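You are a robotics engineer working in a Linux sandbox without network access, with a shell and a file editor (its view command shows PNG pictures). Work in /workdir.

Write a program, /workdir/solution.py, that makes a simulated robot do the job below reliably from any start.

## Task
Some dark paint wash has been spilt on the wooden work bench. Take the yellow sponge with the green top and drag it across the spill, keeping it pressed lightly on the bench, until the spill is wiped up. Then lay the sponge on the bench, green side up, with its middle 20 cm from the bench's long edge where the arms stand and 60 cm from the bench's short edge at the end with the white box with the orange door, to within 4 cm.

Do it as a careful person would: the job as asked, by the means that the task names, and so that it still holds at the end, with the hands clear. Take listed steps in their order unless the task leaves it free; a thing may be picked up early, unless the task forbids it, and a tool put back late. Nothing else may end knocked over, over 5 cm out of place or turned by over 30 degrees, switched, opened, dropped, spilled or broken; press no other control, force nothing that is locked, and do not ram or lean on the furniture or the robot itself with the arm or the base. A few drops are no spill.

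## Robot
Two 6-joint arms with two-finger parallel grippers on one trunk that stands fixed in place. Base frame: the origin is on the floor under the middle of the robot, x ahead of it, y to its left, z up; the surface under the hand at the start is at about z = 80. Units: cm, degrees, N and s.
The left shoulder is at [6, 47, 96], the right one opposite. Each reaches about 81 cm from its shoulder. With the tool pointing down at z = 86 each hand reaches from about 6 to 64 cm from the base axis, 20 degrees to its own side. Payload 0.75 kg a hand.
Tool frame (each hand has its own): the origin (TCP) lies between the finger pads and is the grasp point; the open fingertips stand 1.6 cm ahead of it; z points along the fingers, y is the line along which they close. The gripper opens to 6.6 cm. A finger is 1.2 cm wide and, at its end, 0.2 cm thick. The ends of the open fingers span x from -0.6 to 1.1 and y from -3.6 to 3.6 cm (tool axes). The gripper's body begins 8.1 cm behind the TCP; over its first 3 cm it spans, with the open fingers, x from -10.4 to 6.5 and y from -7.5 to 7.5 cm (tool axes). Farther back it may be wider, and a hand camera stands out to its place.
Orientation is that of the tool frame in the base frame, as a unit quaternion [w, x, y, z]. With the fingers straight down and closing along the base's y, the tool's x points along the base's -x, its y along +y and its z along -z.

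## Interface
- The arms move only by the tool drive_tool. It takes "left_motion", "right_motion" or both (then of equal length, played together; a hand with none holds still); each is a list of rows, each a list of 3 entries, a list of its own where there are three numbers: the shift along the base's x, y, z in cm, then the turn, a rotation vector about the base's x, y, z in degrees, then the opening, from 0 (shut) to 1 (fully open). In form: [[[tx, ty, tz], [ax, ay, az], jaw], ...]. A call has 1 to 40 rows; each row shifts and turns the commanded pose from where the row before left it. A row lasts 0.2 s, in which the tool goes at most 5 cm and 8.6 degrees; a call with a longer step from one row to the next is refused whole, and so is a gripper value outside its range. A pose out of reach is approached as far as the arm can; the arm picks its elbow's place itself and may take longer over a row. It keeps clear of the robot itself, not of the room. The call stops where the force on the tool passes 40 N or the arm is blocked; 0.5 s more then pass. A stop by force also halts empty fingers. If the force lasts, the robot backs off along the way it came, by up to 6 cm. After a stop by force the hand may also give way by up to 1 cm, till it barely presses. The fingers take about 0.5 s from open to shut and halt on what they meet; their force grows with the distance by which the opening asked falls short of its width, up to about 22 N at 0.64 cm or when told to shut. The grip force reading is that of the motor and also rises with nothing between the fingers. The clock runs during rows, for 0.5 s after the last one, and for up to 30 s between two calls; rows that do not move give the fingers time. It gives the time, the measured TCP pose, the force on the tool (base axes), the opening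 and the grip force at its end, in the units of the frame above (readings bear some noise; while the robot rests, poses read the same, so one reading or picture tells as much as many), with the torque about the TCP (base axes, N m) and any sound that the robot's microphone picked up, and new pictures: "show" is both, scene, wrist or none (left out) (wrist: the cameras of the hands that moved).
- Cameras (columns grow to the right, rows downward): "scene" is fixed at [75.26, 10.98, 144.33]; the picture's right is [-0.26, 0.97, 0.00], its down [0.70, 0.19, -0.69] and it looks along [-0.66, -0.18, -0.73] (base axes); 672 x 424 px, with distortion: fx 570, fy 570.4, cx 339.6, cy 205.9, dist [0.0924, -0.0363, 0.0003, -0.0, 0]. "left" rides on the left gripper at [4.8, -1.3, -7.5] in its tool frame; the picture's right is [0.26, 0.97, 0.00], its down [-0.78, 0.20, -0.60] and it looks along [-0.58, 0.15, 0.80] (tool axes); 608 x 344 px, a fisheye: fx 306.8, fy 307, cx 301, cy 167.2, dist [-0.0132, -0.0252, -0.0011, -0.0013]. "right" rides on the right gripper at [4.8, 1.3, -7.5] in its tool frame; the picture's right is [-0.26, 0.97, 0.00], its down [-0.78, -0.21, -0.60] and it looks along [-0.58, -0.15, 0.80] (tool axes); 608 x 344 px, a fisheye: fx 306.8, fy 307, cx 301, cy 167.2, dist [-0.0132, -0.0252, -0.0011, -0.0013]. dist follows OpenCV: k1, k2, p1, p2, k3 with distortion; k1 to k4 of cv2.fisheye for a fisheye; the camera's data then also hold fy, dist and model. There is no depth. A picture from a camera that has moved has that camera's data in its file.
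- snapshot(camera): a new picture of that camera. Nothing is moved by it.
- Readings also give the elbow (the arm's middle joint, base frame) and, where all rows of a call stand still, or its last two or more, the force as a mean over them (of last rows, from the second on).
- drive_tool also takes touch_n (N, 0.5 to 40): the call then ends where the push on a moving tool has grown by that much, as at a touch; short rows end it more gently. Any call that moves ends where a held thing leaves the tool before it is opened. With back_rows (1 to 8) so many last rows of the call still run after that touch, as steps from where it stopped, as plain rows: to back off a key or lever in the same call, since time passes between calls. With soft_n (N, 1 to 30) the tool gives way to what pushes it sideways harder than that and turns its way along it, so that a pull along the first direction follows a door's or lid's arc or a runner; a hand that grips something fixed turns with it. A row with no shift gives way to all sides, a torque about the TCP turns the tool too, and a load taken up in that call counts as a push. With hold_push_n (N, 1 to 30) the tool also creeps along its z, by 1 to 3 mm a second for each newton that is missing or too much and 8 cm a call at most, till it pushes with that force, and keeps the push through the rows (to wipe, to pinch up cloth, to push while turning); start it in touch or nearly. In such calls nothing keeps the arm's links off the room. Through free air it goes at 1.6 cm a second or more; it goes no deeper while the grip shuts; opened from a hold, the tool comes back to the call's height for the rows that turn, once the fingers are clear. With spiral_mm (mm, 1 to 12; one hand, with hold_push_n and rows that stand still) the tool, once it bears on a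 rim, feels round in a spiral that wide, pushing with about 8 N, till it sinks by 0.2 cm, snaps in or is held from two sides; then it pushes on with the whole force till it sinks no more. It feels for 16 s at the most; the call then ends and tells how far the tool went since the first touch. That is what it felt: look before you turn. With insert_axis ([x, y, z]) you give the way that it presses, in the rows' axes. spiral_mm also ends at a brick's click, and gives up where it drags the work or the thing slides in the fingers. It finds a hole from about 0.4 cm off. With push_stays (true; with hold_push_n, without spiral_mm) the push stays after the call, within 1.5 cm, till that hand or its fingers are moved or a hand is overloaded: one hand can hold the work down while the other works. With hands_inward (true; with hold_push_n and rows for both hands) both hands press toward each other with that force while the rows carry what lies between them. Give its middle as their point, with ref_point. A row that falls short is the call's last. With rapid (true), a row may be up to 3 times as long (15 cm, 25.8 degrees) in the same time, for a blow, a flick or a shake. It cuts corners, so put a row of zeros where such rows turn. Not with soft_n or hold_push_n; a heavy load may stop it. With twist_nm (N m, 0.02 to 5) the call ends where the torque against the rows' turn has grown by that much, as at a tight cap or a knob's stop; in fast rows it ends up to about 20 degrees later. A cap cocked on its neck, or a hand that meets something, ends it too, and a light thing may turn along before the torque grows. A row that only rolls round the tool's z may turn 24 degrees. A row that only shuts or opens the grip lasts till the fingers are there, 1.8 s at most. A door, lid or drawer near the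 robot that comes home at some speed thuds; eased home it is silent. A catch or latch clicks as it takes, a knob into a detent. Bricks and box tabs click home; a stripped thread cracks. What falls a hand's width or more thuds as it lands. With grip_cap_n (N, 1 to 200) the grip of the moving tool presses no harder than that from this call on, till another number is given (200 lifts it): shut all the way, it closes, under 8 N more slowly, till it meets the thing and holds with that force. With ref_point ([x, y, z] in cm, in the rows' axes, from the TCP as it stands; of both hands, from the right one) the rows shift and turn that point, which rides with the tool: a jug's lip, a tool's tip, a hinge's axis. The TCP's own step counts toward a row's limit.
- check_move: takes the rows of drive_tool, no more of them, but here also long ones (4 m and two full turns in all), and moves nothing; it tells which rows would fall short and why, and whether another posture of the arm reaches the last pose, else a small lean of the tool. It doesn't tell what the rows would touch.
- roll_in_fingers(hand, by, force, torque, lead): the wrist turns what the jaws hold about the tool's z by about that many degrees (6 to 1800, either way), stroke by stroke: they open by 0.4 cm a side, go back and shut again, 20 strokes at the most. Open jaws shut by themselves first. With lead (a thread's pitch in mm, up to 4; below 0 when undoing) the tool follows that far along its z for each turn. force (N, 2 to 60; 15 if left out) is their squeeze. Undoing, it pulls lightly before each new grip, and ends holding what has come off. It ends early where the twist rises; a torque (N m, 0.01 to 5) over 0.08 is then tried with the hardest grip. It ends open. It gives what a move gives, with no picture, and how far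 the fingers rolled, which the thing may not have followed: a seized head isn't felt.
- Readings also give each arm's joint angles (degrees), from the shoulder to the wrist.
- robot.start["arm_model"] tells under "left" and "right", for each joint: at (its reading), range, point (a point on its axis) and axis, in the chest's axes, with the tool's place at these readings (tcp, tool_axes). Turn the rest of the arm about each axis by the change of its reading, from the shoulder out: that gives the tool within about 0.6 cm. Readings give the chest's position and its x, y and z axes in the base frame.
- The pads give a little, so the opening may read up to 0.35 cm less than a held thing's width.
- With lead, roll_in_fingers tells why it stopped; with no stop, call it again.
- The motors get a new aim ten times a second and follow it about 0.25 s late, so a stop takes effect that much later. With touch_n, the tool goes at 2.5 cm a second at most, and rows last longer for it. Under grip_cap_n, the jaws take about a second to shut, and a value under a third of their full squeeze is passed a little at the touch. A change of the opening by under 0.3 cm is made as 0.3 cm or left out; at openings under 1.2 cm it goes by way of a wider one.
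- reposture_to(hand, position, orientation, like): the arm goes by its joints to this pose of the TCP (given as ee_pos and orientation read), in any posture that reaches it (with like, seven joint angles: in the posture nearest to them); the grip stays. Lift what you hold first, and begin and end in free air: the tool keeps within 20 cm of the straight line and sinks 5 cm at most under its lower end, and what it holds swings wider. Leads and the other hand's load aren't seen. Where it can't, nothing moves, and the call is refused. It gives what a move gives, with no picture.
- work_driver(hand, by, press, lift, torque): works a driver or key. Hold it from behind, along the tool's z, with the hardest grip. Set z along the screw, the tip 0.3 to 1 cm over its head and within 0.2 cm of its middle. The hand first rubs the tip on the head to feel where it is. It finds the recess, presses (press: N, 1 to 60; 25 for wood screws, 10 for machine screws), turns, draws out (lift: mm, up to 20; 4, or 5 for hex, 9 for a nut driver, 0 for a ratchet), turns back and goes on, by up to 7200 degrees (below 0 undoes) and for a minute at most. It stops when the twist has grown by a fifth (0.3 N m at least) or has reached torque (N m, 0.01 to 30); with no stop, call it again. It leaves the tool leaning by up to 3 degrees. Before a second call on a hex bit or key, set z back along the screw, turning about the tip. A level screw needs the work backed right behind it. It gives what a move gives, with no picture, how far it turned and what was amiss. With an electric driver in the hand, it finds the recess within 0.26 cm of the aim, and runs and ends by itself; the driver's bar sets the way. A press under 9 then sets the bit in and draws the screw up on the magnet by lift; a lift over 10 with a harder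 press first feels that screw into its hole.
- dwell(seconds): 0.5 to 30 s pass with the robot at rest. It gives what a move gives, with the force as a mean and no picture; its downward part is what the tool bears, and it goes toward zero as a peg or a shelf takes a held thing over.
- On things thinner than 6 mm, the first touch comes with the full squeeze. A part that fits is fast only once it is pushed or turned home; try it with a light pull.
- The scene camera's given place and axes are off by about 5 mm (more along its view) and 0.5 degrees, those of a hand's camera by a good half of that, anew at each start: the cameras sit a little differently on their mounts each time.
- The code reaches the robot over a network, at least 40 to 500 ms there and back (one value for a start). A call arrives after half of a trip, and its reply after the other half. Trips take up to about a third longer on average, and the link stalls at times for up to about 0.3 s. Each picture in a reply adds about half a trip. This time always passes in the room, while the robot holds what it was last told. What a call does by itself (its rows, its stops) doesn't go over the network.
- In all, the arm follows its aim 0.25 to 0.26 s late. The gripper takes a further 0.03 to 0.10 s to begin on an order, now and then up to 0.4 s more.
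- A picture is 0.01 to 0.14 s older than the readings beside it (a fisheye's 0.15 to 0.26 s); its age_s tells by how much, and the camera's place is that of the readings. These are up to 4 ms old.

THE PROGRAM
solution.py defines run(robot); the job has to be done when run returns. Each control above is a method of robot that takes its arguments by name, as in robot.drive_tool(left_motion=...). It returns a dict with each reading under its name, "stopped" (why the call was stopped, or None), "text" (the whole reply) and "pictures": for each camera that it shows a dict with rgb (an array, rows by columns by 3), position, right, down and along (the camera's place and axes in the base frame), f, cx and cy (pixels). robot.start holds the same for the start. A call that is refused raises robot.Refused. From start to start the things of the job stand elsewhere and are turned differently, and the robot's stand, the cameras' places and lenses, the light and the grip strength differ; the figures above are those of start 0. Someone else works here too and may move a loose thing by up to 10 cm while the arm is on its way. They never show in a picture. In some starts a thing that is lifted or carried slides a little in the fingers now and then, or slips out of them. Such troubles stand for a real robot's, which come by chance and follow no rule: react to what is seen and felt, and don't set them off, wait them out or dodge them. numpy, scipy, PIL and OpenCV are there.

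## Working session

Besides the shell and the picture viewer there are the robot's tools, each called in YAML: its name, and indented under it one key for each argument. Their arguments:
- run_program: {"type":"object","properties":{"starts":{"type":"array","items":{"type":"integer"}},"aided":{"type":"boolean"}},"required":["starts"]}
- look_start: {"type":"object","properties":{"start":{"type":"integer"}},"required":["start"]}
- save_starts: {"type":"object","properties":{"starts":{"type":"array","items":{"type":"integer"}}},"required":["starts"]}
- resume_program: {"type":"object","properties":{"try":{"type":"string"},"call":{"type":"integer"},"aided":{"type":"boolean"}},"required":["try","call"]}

Start 0 reads:
time_s: 0.0
left_ee_pos: [32.9, 13.2, 105.68]
left_orientation: [-0.003, 0.0, 1.0, 0.003]
left_force: [-0.7, 0.1, 0.6]
left_wrist_torque: [0.07, 0.02, -0.01]
left_finger_gap: 6.61
left_gripper_force: 0.0
left_joint angles: [51.4, 14.9, 0.0, 70.9, 0.1, 94.8, 51.4]
left_elbow: [14.41, 36.39, 123.41]
right_ee_pos: [33.3, -12.0, 104.51]
right_orientation: [-0.004, 0.0, 1.0, -0.005]
right_force: [0.8, 0.1, 0.1]
right_wrist_torque: [-0.02, 0.04, -0.02]
right_finger_gap: 6.61
right_gripper_force: 0.0
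right_joint angles: [52.0, 17.5, 0.0, 69.3, 0.1, 94.0, 51.9]
right_elbow: [15.0, -35.4, 122.8]
chest position: [0.01, -0.01, 96.0]
chest axes: [[1.0, -0.0002, 0.0], [0.0002, 1.0, 0.0], [0.0, 0.0, 1.0]]
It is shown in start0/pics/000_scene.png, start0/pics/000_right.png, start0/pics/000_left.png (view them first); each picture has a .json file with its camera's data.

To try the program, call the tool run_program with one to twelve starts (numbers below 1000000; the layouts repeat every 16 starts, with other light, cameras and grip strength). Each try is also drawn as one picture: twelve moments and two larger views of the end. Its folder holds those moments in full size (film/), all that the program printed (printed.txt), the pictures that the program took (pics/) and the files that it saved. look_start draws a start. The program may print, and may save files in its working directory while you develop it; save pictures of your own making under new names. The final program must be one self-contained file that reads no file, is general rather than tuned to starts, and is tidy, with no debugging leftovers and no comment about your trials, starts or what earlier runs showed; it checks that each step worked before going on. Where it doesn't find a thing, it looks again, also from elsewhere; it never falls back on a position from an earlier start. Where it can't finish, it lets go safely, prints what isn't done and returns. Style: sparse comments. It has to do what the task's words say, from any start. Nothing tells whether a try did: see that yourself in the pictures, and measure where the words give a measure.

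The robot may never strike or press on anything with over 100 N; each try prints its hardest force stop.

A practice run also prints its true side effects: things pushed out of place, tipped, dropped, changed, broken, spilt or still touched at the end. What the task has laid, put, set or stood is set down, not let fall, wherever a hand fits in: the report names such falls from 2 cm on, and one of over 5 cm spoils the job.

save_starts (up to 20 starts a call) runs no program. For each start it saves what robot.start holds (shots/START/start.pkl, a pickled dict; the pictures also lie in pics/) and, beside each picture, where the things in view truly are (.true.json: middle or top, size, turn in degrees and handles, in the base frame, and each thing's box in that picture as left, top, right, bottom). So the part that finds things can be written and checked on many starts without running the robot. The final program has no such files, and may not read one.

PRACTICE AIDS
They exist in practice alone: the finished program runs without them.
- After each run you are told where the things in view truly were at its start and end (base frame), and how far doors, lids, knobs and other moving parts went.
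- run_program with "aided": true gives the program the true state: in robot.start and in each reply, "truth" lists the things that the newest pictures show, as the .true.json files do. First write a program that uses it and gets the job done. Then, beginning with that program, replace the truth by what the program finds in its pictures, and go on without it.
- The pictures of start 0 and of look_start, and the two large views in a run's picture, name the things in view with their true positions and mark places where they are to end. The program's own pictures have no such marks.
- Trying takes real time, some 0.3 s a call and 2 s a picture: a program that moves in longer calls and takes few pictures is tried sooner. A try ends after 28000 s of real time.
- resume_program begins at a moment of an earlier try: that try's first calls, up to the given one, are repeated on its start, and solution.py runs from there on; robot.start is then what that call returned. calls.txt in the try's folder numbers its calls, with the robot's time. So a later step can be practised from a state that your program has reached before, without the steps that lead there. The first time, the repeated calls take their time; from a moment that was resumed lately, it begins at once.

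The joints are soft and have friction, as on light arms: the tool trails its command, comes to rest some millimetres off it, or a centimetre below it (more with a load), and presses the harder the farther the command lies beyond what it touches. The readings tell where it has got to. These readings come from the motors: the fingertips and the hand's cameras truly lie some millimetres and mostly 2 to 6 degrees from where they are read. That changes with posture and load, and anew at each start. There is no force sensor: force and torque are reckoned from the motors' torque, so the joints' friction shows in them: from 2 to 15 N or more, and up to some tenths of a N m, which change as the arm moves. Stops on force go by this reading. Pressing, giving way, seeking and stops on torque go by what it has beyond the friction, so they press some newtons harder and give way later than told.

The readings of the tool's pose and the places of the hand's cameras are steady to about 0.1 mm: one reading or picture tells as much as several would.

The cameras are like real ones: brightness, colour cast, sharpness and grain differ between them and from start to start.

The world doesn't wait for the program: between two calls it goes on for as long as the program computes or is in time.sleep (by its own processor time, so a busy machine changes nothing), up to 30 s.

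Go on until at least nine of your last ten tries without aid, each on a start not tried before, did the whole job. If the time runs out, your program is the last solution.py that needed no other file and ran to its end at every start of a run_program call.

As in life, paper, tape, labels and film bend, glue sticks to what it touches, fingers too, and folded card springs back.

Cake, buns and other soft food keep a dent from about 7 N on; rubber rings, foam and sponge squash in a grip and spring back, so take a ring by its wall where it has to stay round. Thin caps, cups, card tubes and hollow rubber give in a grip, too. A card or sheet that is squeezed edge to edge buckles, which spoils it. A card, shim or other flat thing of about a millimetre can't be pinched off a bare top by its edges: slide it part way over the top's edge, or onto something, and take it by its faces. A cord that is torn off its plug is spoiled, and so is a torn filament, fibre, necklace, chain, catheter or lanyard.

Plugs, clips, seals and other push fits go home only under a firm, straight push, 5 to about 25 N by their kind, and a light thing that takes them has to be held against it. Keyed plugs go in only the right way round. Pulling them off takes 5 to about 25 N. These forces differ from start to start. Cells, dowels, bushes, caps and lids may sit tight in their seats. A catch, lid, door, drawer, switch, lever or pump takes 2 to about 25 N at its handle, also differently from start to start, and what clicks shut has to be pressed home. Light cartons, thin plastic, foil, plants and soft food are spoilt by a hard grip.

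```bash
cd /workdir; ls -laR . | head -50; cat start0/pics/*.json; nproc; python3 -c "import cv2, scipy, numpy; print(cv2.__version__, scipy.__version__, numpy.__version__)"
```

```text
.:
total 16
drwxr-xr-x  4 agent agent 4096 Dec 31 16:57 .
drwxr-xr-x 22 root  root  4096 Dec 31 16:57 ..
drwxr-xr-x  2 agent agent 4096 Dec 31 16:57 pics
drwxr-xr-x  3 agent agent 4096 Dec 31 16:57 start0

./pics:
total 8
drwxr-xr-x 2 agent agent 4096 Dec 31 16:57 .
drwxr-xr-x 4 agent agent 4096 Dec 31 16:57 ..

./start0:
total 12
drwxr-xr-x 3 agent agent 4096 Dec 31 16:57 .
drwxr-xr-x 4 agent agent 4096 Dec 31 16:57 ..
drwxr-xr-x 2 agent agent 4096 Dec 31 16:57 pics

./start0/pics:
total 932
drwxr-xr-x 2 agent agent   4096 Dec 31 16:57 .
drwxr-xr-x 3 agent agent   4096 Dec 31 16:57 ..
-rw-r--r-- 1 agent agent    272 Jan  1  1970 000_left.json
-rw-r--r-- 1 agent agent 303179 Jan  1  1970 000_left.png
-rw-r--r-- 1 agent agent    274 Jan  1  1970 000_right.json
-rw-r--r-- 1 agent agent 306143 Jan  1  1970 000_right.png
-rw-r--r-- 1 agent agent    271 Jan  1  1970 000_scene.json
-rw-r--r-- 1 agent agent 318560 Jan  1  1970 000_scene.png
{"position": [28.11, 11.91, 113.2], "right": [-0.2556, 0.9668, 0.0099], "down": [0.78, 0.2002, 0.5929], "along": [0.5712, 0.1593, -0.8052], "f": 306.8, "cx": 301.0, "cy": 167.2, "fy": 307.0, "dist": [-0.0132, -0.0252, -0.0011, -0.0013], "model": "fisheye", "age_s": 0.229}{"position": [28.46, -10.66, 112.01], "right": [0.2553, 0.9668, -0.0115], "down": [0.7815, -0.1994, 0.5912], "along": [0.5693, -0.16, -0.8063], "f": 306.8, "cx": 301.0, "cy": 167.2, "fy": 307.0, "dist": [-0.0132, -0.0252, -0.0011, -0.0013], "model": "fisheye", "age_s": 0.2}{"position": [75.26, 10.98, 144.33], "right": [-0.2585, 0.966, 0.0], "down": [0.7033, 0.1882, -0.6855], "along": [-0.6622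, -0.1772, -0.7281], "f": 570.0, "cx": 339.6, "cy": 205.9, "fy": 570.4, "dist": [0.0924, -0.0363, 0.0003, -0.0, 0], "model": "radial", "age_s": 0.064}2
4.12.0 1.16.1 2.3.5
```

View /workdir/start0/pics/000_scene.png

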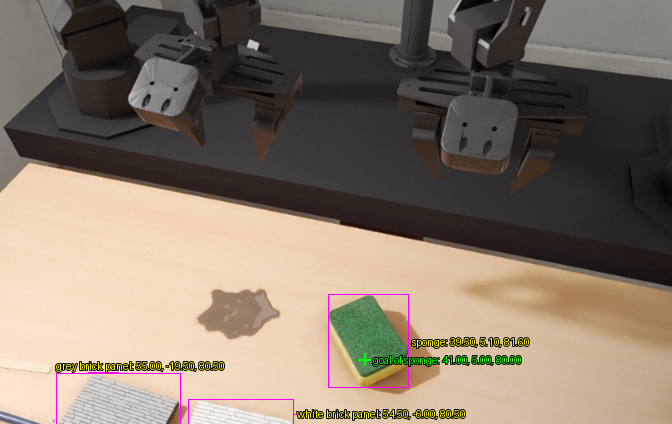

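View /workdir/start0/pics/000_right.png

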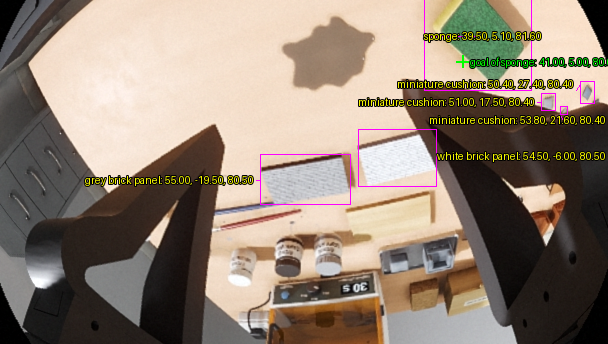

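View /workdir/start0/pics/000_left.png

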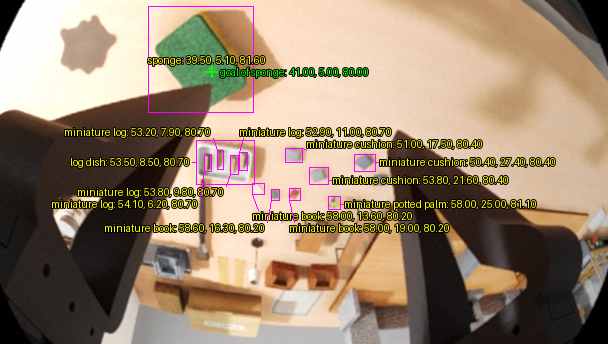

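save_starts:
  starts: [0,1,2,3,4,5,6,7,8,9,10,11,12,13,14,15]

```text
shots/0: start.pkl, pics/000_scene.true.json, pics/000_right.true.json, pics/000_left.true.json
shots/1: start.pkl, pics/000_scene.true.json, pics/000_right.true.json, pics/000_left.true.json
shots/2: start.pkl, pics/000_scene.true.json, pics/000_right.true.json, pics/000_left.true.json
shots/3: start.pkl, pics/000_scene.true.json, pics/000_right.true.json, pics/000_left.true.json
shots/4: start.pkl, pics/000_scene.true.json, pics/000_right.true.json, pics/000_left.true.json
shots/5: start.pkl, pics/000_scene.true.json, pics/000_right.true.json, pics/000_left.true.json
shots/6: start.pkl, pics/000_scene.true.json, pics/000_right.true.json, pics/000_left.true.json
shots/7: start.pkl, pics/000_scene.true.json, pics/000_right.true.json, pics/000_left.true.json
shots/8: start.pkl, pics/000_scene.true.json, pics/000_right.true.json, pics/000_left.true.json
shots/9: start.pkl, pics/000_scene.true.json, pics/000_right.true.json, pics/000_left.true.json
shots/10: start.pkl, pics/000_scene.true.json, pics/000_right.true.json, pics/000_left.true.json
shots/11: start.pkl, pics/000_scene.true.json, pics/000_right.true.json, pics/000_left.true.json
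shots/12: start.pkl, pics/000_scene.true.json, pics/000_right.true.json, pics/000_left.true.json
shots/13: start.pkl, pics/000_scene.true.json, pics/000_right.true.json, pics/000_left.true.json
shots/14: start.pkl, pics/000_scene.true.json, pics/000_right.true.json, pics/000_left.true.json
shots/15: start.pkl, pics/000_scene.true.json, pics/000_right.true.json, pics/000_left.true.json
```

```bash
cd /workdir; ls -R shots/0; cat shots/0/pics/000_scene.true.json; echo; python3 -c "
import pickle
d=pickle.load(open('shots/0/start.pkl','rb'))
for k,v in d.items():
    if k=='pictures':
        for c,p in v.items(): print(c,{a:(b if a!='rgb' else b.shape) for a,b in p.items()})
    else: print(k,':',v)
"
```

```text
shots/0:
pics
start.pkl

shots/0/pics:
000_left.json
000_left.png
000_left.true.json
000_right.json
000_right.png
000_right.true.json
000_scene.json
000_scene.png
000_scene.true.json
{"time_s": 0.0, "things": [{"name": "sponge", "centre": [39.5, 5.1, 81.6], "size": [9.5, 6.5, 3.2], "yaw": 42.0, "tilt": 0, "foot_top_z": [80.0, 83.2], "box": [328, 294, 408, 387]}, {"name": "bench front strip", "top": [35.0, 60.0, 80.0], "size": [210.0, 25.0], "yaw": -90.0}, {"name": "miniature cushion", "centre": [51.0, 17.5, 80.4], "size": [2.1, 2.1, 0.8], "yaw": -86.0, "tilt": 0, "foot_top_z": [80.0, 80.8]}, {"name": "miniature log", "centre": [52.9, 11.0, 80.7], "size": [1.0, 2.6, 0.6], "yaw": -90.0, "tilt": 0, "foot_top_z": [80.4, 81.0]}, {"name": "white brick panel", "centre": [54.5, -6.0, 80.5], "size": [11.0, 6.4, 1.0], "yaw": -88.0, "tilt": 0, "foot_top_z": [80.0, 81.0], "box": [188, 399, 293, 426]}, {"name": "miniature log", "centre": [53.2, 7.9, 80.7], "size": [0.9, 2.6, 0.6], "yaw": -90.0, "tilt": 0, "foot_top_z": [80.4, 81.0]}, {"name": "miniature log", "centre": [53.8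, 9.8, 80.7], "size": [0.9, 2.6, 0.6], "yaw": -90.0, "tilt": 0, "foot_top_z": [80.4, 81.0]}, {"name": "log dish", "centre": [53.5, 8.5, 80.7], "size": [7.5, 5.5, 1.4], "yaw": -90.0, "tilt": 0, "foot_top_z": [80.0, 81.4]}, {"name": "grey brick panel", "centre": [55.0, -19.5, 80.5], "size": [11.0, 6.4, 1.0], "yaw": -93.0, "tilt": 0, "foot_top_z": [80.0, 81.0], "box": [56, 373, 180, 428]}, {"name": "miniature log", "centre": [54.1, 6.2, 80.7], "size": [0.8, 2.6, 0.6], "yaw": -90.0, "tilt": 0, "foot_top_z": [80.4, 81.0]}, {"name": "miniature cushion", "centre": [50.4, 27.4, 80.4], "size": [2.1, 2.1, 0.8], "yaw": -122.0, "tilt": 0, "foot_top_z": [80.0, 80.8]}, {"name": "miniature cushion", "centre": [53.8, 21.6, 80.4], "size": [2.1, 2.1, 0.8], "yaw": -55.0, "tilt": 0, "foot_top_z": [80.0, 80.8]}, {"name": "miniature book", "centre": [58.0, 13.6, 80.2], "size": [1.2, 1.6, 0.4], "yaw": -55.0, "tilt": 0, "foot_top_z": [80.0, 80.3]}, {"name": "miniature book", "centre": [58.0, 19.0, 80.2], "size": [1.2, 1.6, 0.4], "yaw": -105.0, "tilt": 0, "foot_top_z": [80.0, 80.3]}, {"name": "miniature book", "centre": [58.6, 16.3, 80.2], "size": [1.2, 1.6, 0.4], "yaw": -80.0, "tilt": 0, "foot_top_z": [80.0, 80.3]}, {"name": "miniature potted palm", "centre": [58.0, 25.0, 81.1], "size": [2.1, 1.7, 2.1], "yaw": -70.0, "tilt": 0, "foot_top_z": [80.0, 82.1]}]}
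stopped : None
text : time_s: 0.0
left_ee_pos: [32.9, 13.2, 105.68]
left_orientation: [-0.003, 0.0, 1.0, 0.003]
left_force: [-0.7, 0.1, 0.6]
left_wrist_torque: [0.07, 0.02, -0.01]
left_finger_gap: 6.61
left_gripper_force: 0.0
left_joint angles: [51.4, 14.9, 0.0, 70.9, 0.1, 94.8, 51.4]
left_elbow: [14.41, 36.39, 123.41]
right_ee_pos: [33.3, -12.0, 104.51]
right_orientation: [-0.004, 0.0, 1.0, -0.005]
right_force: [0.8, 0.1, 0.1]
right_wrist_torque: [-0.02, 0.04, -0.02]
right_finger_gap: 6.61
right_gripper_force: 0.0
right_joint angles: [52.0, 17.5, 0.0, 69.3, 0.1, 94.0, 51.9]
right_elbow: [15.0, -35.4, 122.8]
chest position: [0.01, -0.01, 96.0]
chest axes: [[1.0, -0.0002, 0.0], [0.0002, 1.0, 0.0], [0.0, 0.0, 1.0]]
time_s : 0.0
left_ee_pos : [32.9, 13.2, 105.68]
left_orientation : [-0.003, 0.0, 1.0, 0.003]
left_force : [-0.7, 0.1, 0.6]
left_wrist_torque : [0.07, 0.02, -0.01]
left_finger_gap : 6.61
left_gripper_force : 0.0
left_joint angles : [51.4, 14.9, 0.0, 70.9, 0.1, 94.8, 51.4]
left_elbow : [14.41, 36.39, 123.41]
right_ee_pos : [33.3, -12.0, 104.51]
right_orientation : [-0.004, 0.0, 1.0, -0.005]
right_force : [0.8, 0.1, 0.1]
right_wrist_torque : [-0.02, 0.04, -0.02]
right_finger_gap : 6.61
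right_gripper_force : 0.0
right_joint angles : [52.0, 17.5, 0.0, 69.3, 0.1, 94.0, 51.9]
right_elbow : [15.0, -35.4, 122.8]
chest position : [0.01, -0.01, 96.0]
chest axes : [[1.0, -0.0002, 0.0], [0.0002, 1.0, 0.0], [0.0, 0.0, 1.0]]
scene {'position': array([ 75.26,  10.98, 144.33]), 'right': array([-0.2585,  0.966 ,  0.    ]), 'down': array([ 0.7033,  0.1882, -0.6855]), 'along': array([-0.6622, -0.1772, -0.7281]), 'f': 570.0, 'cx': 339.6, 'cy': 205.9, 'fy': 570.4, 'dist': array([ 0.0924, -0.0363,  0.0003, -0.    ,  0.    ]), 'model': 'radial', 'age_s': 0.064, 'rgb': (424, 672, 3)}
right {'position': array([ 28.46, -10.66, 112.01]), 'right': array([ 0.2553,  0.9668, -0.0115]), 'down': array([ 0.7815, -0.1994,  0.5912]), 'along': array([ 0.5693, -0.16  , -0.8063]), 'f': 306.8, 'cx': 301.0, 'cy': 167.2, 'fy': 307.0, 'dist': array([-0.0132, -0.0252, -0.0011, -0.0013]), 'model': 'fisheye', 'age_s': 0.2, 'rgb': (344, 608, 3)}
left {'position': array([ 28.11,  11.91, 113.2 ]), 'right': array([-0.2556,  0.9668,  0.0099]), 'down': array([0.78  , 0.2002, 0.5929]), 'along': array([ 0.5712,  0.1593, -0.8052]), 'f': 306.8, 'cx': 301.0, 'cy': 167.2, 'fy': 307.0, 'dist': array([-0.0132, -0.0252, -0.0011, -0.0013]), 'model': 'fisheye', 'age_s': 0.229, 'rgb': (344, 608, 3)}
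arm_model : {'left': {'at': [51.44, 14.94, 0.0, 70.87, 0.08, 94.81, 51.39], 'range': [[-175.0, 175.0], [-104.0, 70.0], [0.0, 0.0], [2.0, 178.0], [-175.0, 175.0], [-105.0, 126.0], [-175.0, 175.0]], 'point': [[6.0, 47.0, -4.81], [6.0, 47.0, 0.0], [6.0, 47.0, 0.0], [14.41, 36.45, 27.45], [26.84, 20.85, 28.91], [33.06, 13.05, 29.64], [32.97, 13.13, 19.17]], 'axis': [[0.0, 0.0, -1.0], [0.782, 0.6233, 0.0], [0.0, 0.0, 0.0], [0.782, 0.6233, 0.0], [-0.6216, 0.7799, -0.073], [0.7821, 0.6232, -0.0013], [0.0078, -0.0077, 0.9999]], 'slides': [False, False, False, False, False, False, False], 'tcp': [32.91, 13.21, 9.67], 'tool_axes': [[-1.0, 0.0002, 0.007], [0.0003, 1.0, 0.0077], [-0.007, 0.0077, -0.9999]]}, 'right': {'at': [52.01, 17.53, 0.0, 69.3, 0.11, 93.98, 51.92], 'range': [[-175.0, 175.0], [-104.0, 70.0], [0.0, 0.0], [2.0, 178.0], [-175.0, 175.0], [-105.0, 126.0], [-175.0, 175.0]], 'point': [[6.0, -47.0, -4.8], [6.0, -47.0, 0.0], [6.0, -47.0, 0.0], [15.06, -35.4, 26.81], [27.35, -19.67, 27.92], [33.5, -11.8, 28.48], [33.39, -11.9, 18.0]], 'axis': [[0.0, 0.0, 1.0], [-0.7881, 0.6156, 0.0], [0.0, 0.0, 0.0], [-0.7881, 0.6156, 0.0], [0.6146, 0.7869, 0.0554], [-0.7881, 0.6155, 0.002], [-0.0102, -0.0099, -0.9999]], 'slides': [False, False, False, False, False, False, False], 'tcp': [33.3, -12.0, 8.5], 'tool_axes': [[-1.0, -0.0008, 0.0095], [-0.0009, 1.0, -0.0099], [-0.0094, -0.0099, -0.9999]]}}
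```

```bash
cd /workdir; mkdir -p dev; cat > dev/overview.py <<'E'
import pickle, json, numpy as np, cv2
ims={c:[] for c in ('scene','left','right')}
for s in range(16):
    d=pickle.load(open(f'shots/{s}/start.pkl','rb'))
    names={}
    for c in ims:
        im=d['pictures'][c]['rgb'][:,:,::-1].copy()
        cv2.putText(im,str(s),(5,25),0,0.9,(0,0,255),2)
        ims[c].append(im)
        for t in json.load(open(f'shots/{s}/pics/000_{c}.true.json'))['things']:
            names[(t['name'],str(t.get('centre',t.get('top'))))]=t
    print('==',s,d['left_ee_pos'],d['right_ee_pos'],d['pictures']['scene']['position'],d['pictures']['scene']['along'],d['pictures']['scene']['f'],d['pictures']['scene']['rgb'].shape,d['pictures']['left']['rgb'].shape, d['chest position'])
    for k,t in names.items():
        if 'miniature' not in t['name']: print('   ',{a:b for a,b in t.items() if a not in('box','tilt')})
for c in ims:
    for h in range(2):
        L=[cv2.resize(i,(ims[c][0].shape[1],ims[c][0].shape[0])) for i in ims[c][h*8:h*8+8]]
        L.append(np.zeros_like(L[0]))
        cv2.imwrite(f'dev/ov_{c}{h}.jpg',np.vstack([np.hstack(L[i*3:i*3+3]) for i in range(3)]))
E
python3 dev/overview.py
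```

```text
== 0 [32.9, 13.2, 105.68] [33.3, -12.0, 104.51] [ 75.26  10.98 144.33] [-0.6622 -0.1772 -0.7281] 570.0 (424, 672, 3) (344, 608, 3) [0.01, -0.01, 96.0]
    {'name': 'sponge', 'centre': [39.5, 5.1, 81.6], 'size': [9.5, 6.5, 3.2], 'yaw': 42.0, 'foot_top_z': [80.0, 83.2]}
    {'name': 'bench front strip', 'top': [35.0, 60.0, 80.0], 'size': [210.0, 25.0], 'yaw': -90.0}
    {'name': 'white brick panel', 'centre': [54.5, -6.0, 80.5], 'size': [11.0, 6.4, 1.0], 'yaw': -88.0, 'foot_top_z': [80.0, 81.0]}
    {'name': 'log dish', 'centre': [53.5, 8.5, 80.7], 'size': [7.5, 5.5, 1.4], 'yaw': -90.0, 'foot_top_z': [80.0, 81.4]}
    {'name': 'grey brick panel', 'centre': [55.0, -19.5, 80.5], 'size': [11.0, 6.4, 1.0], 'yaw': -93.0, 'foot_top_z': [80.0, 81.0]}
== 1 [42.26, 30.7, 104.8] [28.87, -3.05, 106.66] [ 66.19  40.56 152.83] [-0.4745 -0.455  -0.7536] 570.0 (424, 672, 3) (344, 608, 3) [0.0, -0.0, 96.01]
    {'name': 'sponge', 'centre': [44.0, 13.4, 81.6], 'size': [9.5, 6.5, 3.2], 'yaw': -113.0, 'foot_top_z': [80.0, 83.2]}
    {'name': 'bench front strip', 'top': [35.0, 70.0, 80.0], 'size': [210.0, 25.0], 'yaw': -90.0}
    {'name': 'log dish', 'centre': [53.5, 18.5, 80.7], 'size': [7.5, 5.5, 1.4], 'yaw': -90.0, 'foot_top_z': [80.0, 81.4]}
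== 2 [34.78, 23.32, 102.69] [28.42, -5.54, 105.24] [ 61.36 -25.23 148.17] [-0.4794  0.4463 -0.7557] 570.0 (424, 672, 3) (344, 608, 3) [-0.0, -0.0, 96.0]
    {'name': 'sponge', 'centre': [41.4, 17.6, 81.6], 'size': [9.5, 6.5, 3.2], 'yaw': -86.0, 'foot_top_z': [80.0, 83.2]}
    {'name': 'bench front strip', 'top': [35.0, 70.0, 80.0], 'size': [210.0, 25.0], 'yaw': -90.0}
    {'name': 'log dish', 'centre': [53.5, 18.5, 80.7], 'size': [7.5, 5.5, 1.4], 'yaw': -90.0, 'foot_top_z': [80.0, 81.4]}
    {'name': 'white brick panel', 'centre': [54.5, 4.0, 80.5], 'size': [11.0, 6.4, 1.0], 'yaw': -88.0, 'foot_top_z': [80.0, 81.0]}
== 3 [32.93, 25.78, 107.02] [35.01, -5.63, 103.8] [ 75.63 -33.16 181.24] [-0.4192  0.4015 -0.8143] 570.0 (424, 672, 3) (344, 608, 3) [0.01, -0.01, 96.0]
    {'name': 'sponge', 'centre': [37.5, 16.8, 81.6], 'size': [9.5, 6.5, 3.2], 'yaw': -11.0, 'foot_top_z': [80.0, 83.2]}
    {'name': 'bench front strip', 'top': [35.0, 65.0, 80.0], 'size': [210.0, 25.0], 'yaw': -90.0}
    {'name': 'white brick panel', 'centre': [54.5, -1.0, 80.5], 'size': [11.0, 6.4, 1.0], 'yaw': -88.0, 'foot_top_z': [80.0, 81.0]}
    {'name': 'grey brick panel', 'centre': [55.0, -14.5, 80.5], 'size': [11.0, 6.4, 1.0], 'yaw': -93.0, 'foot_top_z': [80.0, 81.0]}
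    {'name': 'log dish', 'centre': [53.5, 13.5, 80.7], 'size': [7.5, 5.5, 1.4], 'yaw': -90.0, 'foot_top_z': [80.0, 81.4]}
== 4 [31.8, 15.62, 102.81] [33.11, -12.46, 100.78] [ 66.27  39.09 135.48] [-0.5685 -0.5769 -0.5865] 570.0 (424, 672, 3) (344, 608, 3) [0.0, -0.0, 96.0]
    {'name': 'sponge', 'centre': [29.6, 5.1, 81.6], 'size': [9.5, 6.5, 3.2], 'yaw': 39.0, 'foot_top_z': [80.0, 83.2]}
    {'name': 'bench front strip', 'top': [35.0, 60.0, 80.0], 'size': [210.0, 25.0], 'yaw': -90.0}
    {'name': 'white brick panel', 'centre': [54.5, -6.0, 80.5], 'size': [11.0, 6.4, 1.0], 'yaw': -88.0, 'foot_top_z': [80.0, 81.0]}
    {'name': 'grey brick panel', 'centre': [55.0, -19.5, 80.5], 'size': [11.0, 6.4, 1.0], 'yaw': -93.0, 'foot_top_z': [80.0, 81.0]}
    {'name': 'log dish', 'centre': [53.5, 8.5, 80.7], 'size': [7.5, 5.5, 1.4], 'yaw': -90.0, 'foot_top_z': [80.0, 81.4]}
== 5 [32.64, 13.68, 103.11] [33.56, -11.31, 98.22] [ 65.61 -14.29 150.23] [-0.5381  0.2395 -0.8082] 570.0 (424, 672, 3) (344, 608, 3) [0.0, -0.01, 96.01]
    {'name': 'sponge', 'centre': [39.2, 5.1, 81.6], 'size': [9.5, 6.5, 3.2], 'yaw': 52.0, 'foot_top_z': [80.0, 83.2]}
    {'name': 'bench front strip', 'top': [35.0, 65.0, 80.0], 'size': [210.0, 25.0], 'yaw': -90.0}
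    {'name': 'grey brick panel', 'centre': [55.0, -14.5, 80.5], 'size': [11.0, 6.4, 1.0], 'yaw': -93.0, 'foot_top_z': [80.0, 81.0]}
    {'name': 'white brick panel', 'centre': [54.5, -1.0, 80.5], 'size': [11.0, 6.4, 1.0], 'yaw': -88.0, 'foot_top_z': [80.0, 81.0]}
    {'name': 'log dish', 'centre': [53.5, 13.5, 80.7], 'size': [7.5, 5.5, 1.4], 'yaw': -90.0, 'foot_top_z': [80.0, 81.4]}
    {'name': 'stirring stick', 'centre': [52.5, -31.0, 80.1], 'size': [11.4, 1.0, 0.2], 'yaw': -84.0, 'foot_top_z': [80.0, 80.2]}
    {'name': 'blue glue brush', 'centre': [58.1, -26.8, 80.4], 'size': [18.6, 1.0, 0.8], 'yaw': -92.0, 'foot_top_z': [80.0, 80.8]}
== 6 [33.51, 32.65, 109.09] [35.36, -0.73, 98.01] [ 76.78 -21.73 184.63] [-0.484   0.296  -0.8235] 570.0 (424, 672, 3) (344, 608, 3) [0.01, 0.01, 96.0]
    {'name': 'sponge', 'centre': [29.3, 25.5, 81.6], 'size': [9.5, 6.5, 3.2], 'yaw': -130.0, 'foot_top_z': [80.0, 83.2]}
    {'name': 'bench front strip', 'top': [35.0, 70.0, 80.0], 'size': [210.0, 25.0], 'yaw': -90.0}
    {'name': 'white brick panel', 'centre': [54.5, 4.0, 80.5], 'size': [11.0, 6.4, 1.0], 'yaw': -88.0, 'foot_top_z': [80.0, 81.0]}
    {'name': 'grey brick panel', 'centre': [55.0, -9.5, 80.5], 'size': [11.0, 6.4, 1.0], 'yaw': -93.0, 'foot_top_z': [80.0, 81.0]}
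    {'name': 'log dish', 'centre': [53.5, 18.5, 80.7], 'size': [7.5, 5.5, 1.4], 'yaw': -90.0, 'foot_top_z': [80.0, 81.4]}
    {'name': 'stirring stick', 'centre': [52.5, -26.0, 80.1], 'size': [11.4, 1.0, 0.2], 'yaw': -84.0, 'foot_top_z': [80.0, 80.2]}
    {'name': 'blue glue brush', 'centre': [58.1, -21.8, 80.4], 'size': [18.6, 1.0, 0.8], 'yaw': -92.0, 'foot_top_z': [80.0, 80.8]}
    {'name': 'plywood floor panel', 'centre': [66.5, 1.0, 80.4], 'size': [13.0, 8.0, 0.9], 'yaw': -89.0, 'foot_top_z': [80.0, 80.9]}
== 7 [27.37, 9.55, 106.2] [26.91, -10.81, 108.95] [111.18  18.36 153.7 ] [-0.7958 -0.2166 -0.5655] 570.0 (424, 672, 3) (344, 608, 3) [-0.02, 0.02, 95.99]
    {'name': 'sponge', 'centre': [30.7, -1.0, 81.6], 'size': [9.5, 6.5, 3.2], 'yaw': 15.0, 'foot_top_z': [80.0, 83.2]}
    {'name': 'bench front strip', 'top': [40.0, 60.0, 80.0], 'size': [210.0, 25.0], 'yaw': -90.0}
    {'name': 'log dish', 'centre': [58.5, 8.5, 80.7], 'size': [7.5, 5.5, 1.4], 'yaw': -90.0, 'foot_top_z': [80.0, 81.4]}
    {'name': 'white brick panel', 'centre': [59.5, -6.0, 80.5], 'size': [11.0, 6.4, 1.0], 'yaw': -88.0, 'foot_top_z': [80.0, 81.0]}
    {'name': 'grey brick panel', 'centre': [60.0, -19.5, 80.5], 'size': [11.0, 6.4, 1.0], 'yaw': -93.0, 'foot_top_z': [80.0, 81.0]}
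== 8 [35.16, 30.88, 104.99] [28.81, -3.46, 105.0] [ 76.26  20.55 153.33] [-0.5748 -0.1106 -0.8108] 570.0 (424, 672, 3) (344, 608, 3) [0.01, -0.01, 95.98]
    {'name': 'sponge', 'centre': [45.3, 21.7, 81.6], 'size': [9.5, 6.5, 3.2], 'yaw': 99.0, 'foot_top_z': [80.0, 83.2]}
    {'name': 'bench front strip', 'top': [40.0, 70.0, 80.0], 'size': [210.0, 25.0], 'yaw': -90.0}
    {'name': 'log dish', 'centre': [58.5, 18.5, 80.7], 'size': [7.5, 5.5, 1.4], 'yaw': -90.0, 'foot_top_z': [80.0, 81.4]}
    {'name': 'white brick panel', 'centre': [59.5, 4.0, 80.5], 'size': [11.0, 6.4, 1.0], 'yaw': -88.0, 'foot_top_z': [80.0, 81.0]}
    {'name': 'grey brick panel', 'centre': [60.0, -9.5, 80.5], 'size': [11.0, 6.4, 1.0], 'yaw': -93.0, 'foot_top_z': [80.0, 81.0]}
== 9 [36.42, 20.58, 101.9] [35.08, -4.66, 98.15] [106.18  -2.87 157.45] [-0.8021  0.0733 -0.5926] 570.0 (424, 672, 3) (344, 608, 3) [-0.02, 0.0, 95.99]
    {'name': 'sponge', 'centre': [26.7, 18.0, 81.6], 'size': [9.5, 6.5, 3.2], 'yaw': -158.0, 'foot_top_z': [80.0, 83.2]}
    {'name': 'bench front strip', 'top': [35.0, 65.0, 80.0], 'size': [210.0, 25.0], 'yaw': -90.0}
    {'name': 'white brick panel', 'centre': [54.5, -1.0, 80.5], 'size': [11.0, 6.4, 1.0], 'yaw': -88.0, 'foot_top_z': [80.0, 81.0]}
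    {'name': 'log dish', 'centre': [53.5, 13.5, 80.7], 'size': [7.5, 5.5, 1.4], 'yaw': -90.0, 'foot_top_z': [80.0, 81.4]}
    {'name': 'grey brick panel', 'centre': [55.0, -14.5, 80.5], 'size': [11.0, 6.4, 1.0], 'yaw': -93.0, 'foot_top_z': [80.0, 81.0]}
== 10 [32.72, 13.63, 101.08] [31.76, -15.66, 104.32] [ 66.51 -26.08 142.94] [-0.5888  0.4069 -0.6984] 531.8 (424, 672, 3) (344, 608, 3) [-0.01, -0.0, 95.98]
    {'name': 'sponge', 'centre': [28.7, 5.8, 81.6], 'size': [9.5, 6.5, 3.2], 'yaw': 12.0, 'foot_top_z': [80.0, 83.2]}
    {'name': 'bench front strip', 'top': [35.0, 60.0, 80.0], 'size': [210.0, 25.0], 'yaw': -90.0}
    {'name': 'log dish', 'centre': [53.5, 8.5, 80.7], 'size': [7.5, 5.5, 1.4], 'yaw': -90.0, 'foot_top_z': [80.0, 81.4]}
    {'name': 'grey brick panel', 'centre': [55.0, -19.5, 80.5], 'size': [11.0, 6.4, 1.0], 'yaw': -93.0, 'foot_top_z': [80.0, 81.0]}
== 11 [34.44, 23.79, 106.71] [34.75, -6.9, 102.38] [ 98.66  30.74 163.68] [-0.7107 -0.2543 -0.656 ] 570.0 (424, 672, 3) (344, 608, 3) [0.02, 0.01, 96.0]
    {'name': 'sponge', 'centre': [29.4, 13.6, 81.6], 'size': [9.5, 6.5, 3.2], 'yaw': -8.0, 'foot_top_z': [80.0, 83.2]}
    {'name': 'bench front strip', 'top': [35.0, 65.0, 80.0], 'size': [210.0, 25.0], 'yaw': -90.0}
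    {'name': 'white brick panel', 'centre': [54.5, -1.0, 80.5], 'size': [11.0, 6.4, 1.0], 'yaw': -88.0, 'foot_top_z': [80.0, 81.0]}
    {'name': 'grey brick panel', 'centre': [55.0, -14.5, 80.5], 'size': [11.0, 6.4, 1.0], 'yaw': -93.0, 'foot_top_z': [80.0, 81.0]}
    {'name': 'log dish', 'centre': [53.5, 13.5, 80.7], 'size': [7.5, 5.5, 1.4], 'yaw': -90.0, 'foot_top_z': [80.0, 81.4]}
== 12 [35.03, 22.87, 104.78] [33.91, -10.09, 102.91] [ 72.44   6.38 152.58] [-0.5861  0.0079 -0.8102] 570.0 (424, 672, 3) (344, 608, 3) [0.01, -0.0, 95.99]
    {'name': 'sponge', 'centre': [41.0, 13.0, 81.6], 'size': [9.5, 6.5, 3.2], 'yaw': -26.0, 'foot_top_z': [80.0, 83.2]}
    {'name': 'bench front strip', 'top': [35.0, 65.0, 80.0], 'size': [210.0, 25.0], 'yaw': -90.0}
    {'name': 'grey brick panel', 'centre': [55.0, -14.5, 80.5], 'size': [11.0, 6.4, 1.0], 'yaw': -93.0, 'foot_top_z': [80.0, 81.0]}
    {'name': 'white brick panel', 'centre': [54.5, -1.0, 80.5], 'size': [11.0, 6.4, 1.0], 'yaw': -88.0, 'foot_top_z': [80.0, 81.0]}
    {'name': 'log dish', 'centre': [53.5, 13.5, 80.7], 'size': [7.5, 5.5, 1.4], 'yaw': -90.0, 'foot_top_z': [80.0, 81.4]}
== 13 [25.97, 12.99, 109.57] [34.83, -6.34, 98.16] [ 75.63 -36.25 177.21] [-0.4419  0.4183 -0.7936] 570.0 (424, 672, 3) (344, 608, 3) [-0.01, 0.01, 95.99]
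    {'name': 'sponge', 'centre': [36.6, 12.4, 81.6], 'size': [9.5, 6.5, 3.2], 'yaw': -44.0, 'foot_top_z': [80.0, 83.2]}
    {'name': 'bench front strip', 'top': [35.0, 65.0, 80.0], 'size': [210.0, 25.0], 'yaw': -90.0}
    {'name': 'white brick panel', 'centre': [54.5, -1.0, 80.5], 'size': [11.0, 6.4, 1.0], 'yaw': -88.0, 'foot_top_z': [80.0, 81.0]}
    {'name': 'grey brick panel', 'centre': [55.0, -14.5, 80.5], 'size': [11.0, 6.4, 1.0], 'yaw': -93.0, 'foot_top_z': [80.0, 81.0]}
    {'name': 'log dish', 'centre': [53.5, 13.5, 80.7], 'size': [7.5, 5.5, 1.4], 'yaw': -90.0, 'foot_top_z': [80.0, 81.4]}
    {'name': 'stirring stick', 'centre': [52.5, -31.0, 80.1], 'size': [11.4, 1.0, 0.2], 'yaw': -84.0, 'foot_top_z': [80.0, 80.2]}
    {'name': 'blue glue brush', 'centre': [58.1, -26.8, 80.4], 'size': [18.6, 1.0, 0.8], 'yaw': -92.0, 'foot_top_z': [80.0, 80.8]}
    {'name': 'plywood floor panel', 'centre': [66.5, -4.0, 80.4], 'size': [13.0, 8.0, 0.9], 'yaw': -89.0, 'foot_top_z': [80.0, 80.9]}
    {'name': 'red paint brush', 'centre': [61.4, -26.3, 80.4], 'size': [18.6, 1.1, 0.8], 'yaw': -86.0, 'foot_top_z': [80.0, 80.8]}
    {'name': 'grey paint pot lid', 'centre': [69.5, -15.0, 85.3], 'size': [4.2, 4.2, 1.2], 'yaw': -90.0, 'foot_top_z': [84.7, 85.9]}
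== 14 [30.52, 18.02, 109.89] [27.02, -10.57, 106.91] [ 82.93  13.94 142.03] [-0.7155 -0.1264 -0.687 ] 569.7 (424, 672, 3) (344, 608, 3) [0.01, -0.0, 96.01]
    {'name': 'sponge', 'centre': [44.0, 10.3, 81.6], 'size': [9.5, 6.5, 3.2], 'yaw': -164.0, 'foot_top_z': [80.0, 83.2]}
    {'name': 'bench front strip', 'top': [35.0, 65.0, 80.0], 'size': [210.0, 25.0], 'yaw': -90.0}
    {'name': 'log dish', 'centre': [53.5, 13.5, 80.7], 'size': [7.5, 5.5, 1.4], 'yaw': -90.0, 'foot_top_z': [80.0, 81.4]}
    {'name': 'grey brick panel', 'centre': [55.0, -14.5, 80.5], 'size': [11.0, 6.4, 1.0], 'yaw': -93.0, 'foot_top_z': [80.0, 81.0]}
    {'name': 'white brick panel', 'centre': [54.5, -1.0, 80.5], 'size': [11.0, 6.4, 1.0], 'yaw': -88.0, 'foot_top_z': [80.0, 81.0]}
== 15 [31.63, 16.04, 109.72] [33.17, -12.37, 105.2] [ 89.26 -30.33 168.94] [-0.6257  0.3144 -0.7139] 570.0 (424, 672, 3) (344, 608, 3) [0.01, 0.0, 96.0]
    {'name': 'sponge', 'centre': [34.5, 11.6, 81.6], 'size': [9.5, 6.5, 3.2], 'yaw': -10.0, 'foot_top_z': [80.0, 83.2]}
    {'name': 'bench front strip', 'top': [35.0, 65.0, 80.0], 'size': [210.0, 25.0], 'yaw': -90.0}
    {'name': 'grey brick panel', 'centre': [55.0, -14.5, 80.5], 'size': [11.0, 6.4, 1.0], 'yaw': -93.0, 'foot_top_z': [80.0, 81.0]}
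    {'name': 'white brick panel', 'centre': [54.5, -1.0, 80.5], 'size': [11.0, 6.4, 1.0], 'yaw': -88.0, 'foot_top_z': [80.0, 81.0]}
    {'name': 'log dish', 'centre': [53.5, 13.5, 80.7], 'size': [7.5, 5.5, 1.4], 'yaw': -90.0, 'foot_top_z': [80.0, 81.4]}
    {'name': 'stirring stick', 'centre': [52.5, -31.0, 80.1], 'size': [11.4, 1.0, 0.2], 'yaw': -84.0, 'foot_top_z': [80.0, 80.2]}
    {'name': 'blue glue brush', 'centre': [58.1, -26.8, 80.4], 'size': [18.6, 1.0, 0.8], 'yaw': -92.0, 'foot_top_z': [80.0, 80.8]}
```

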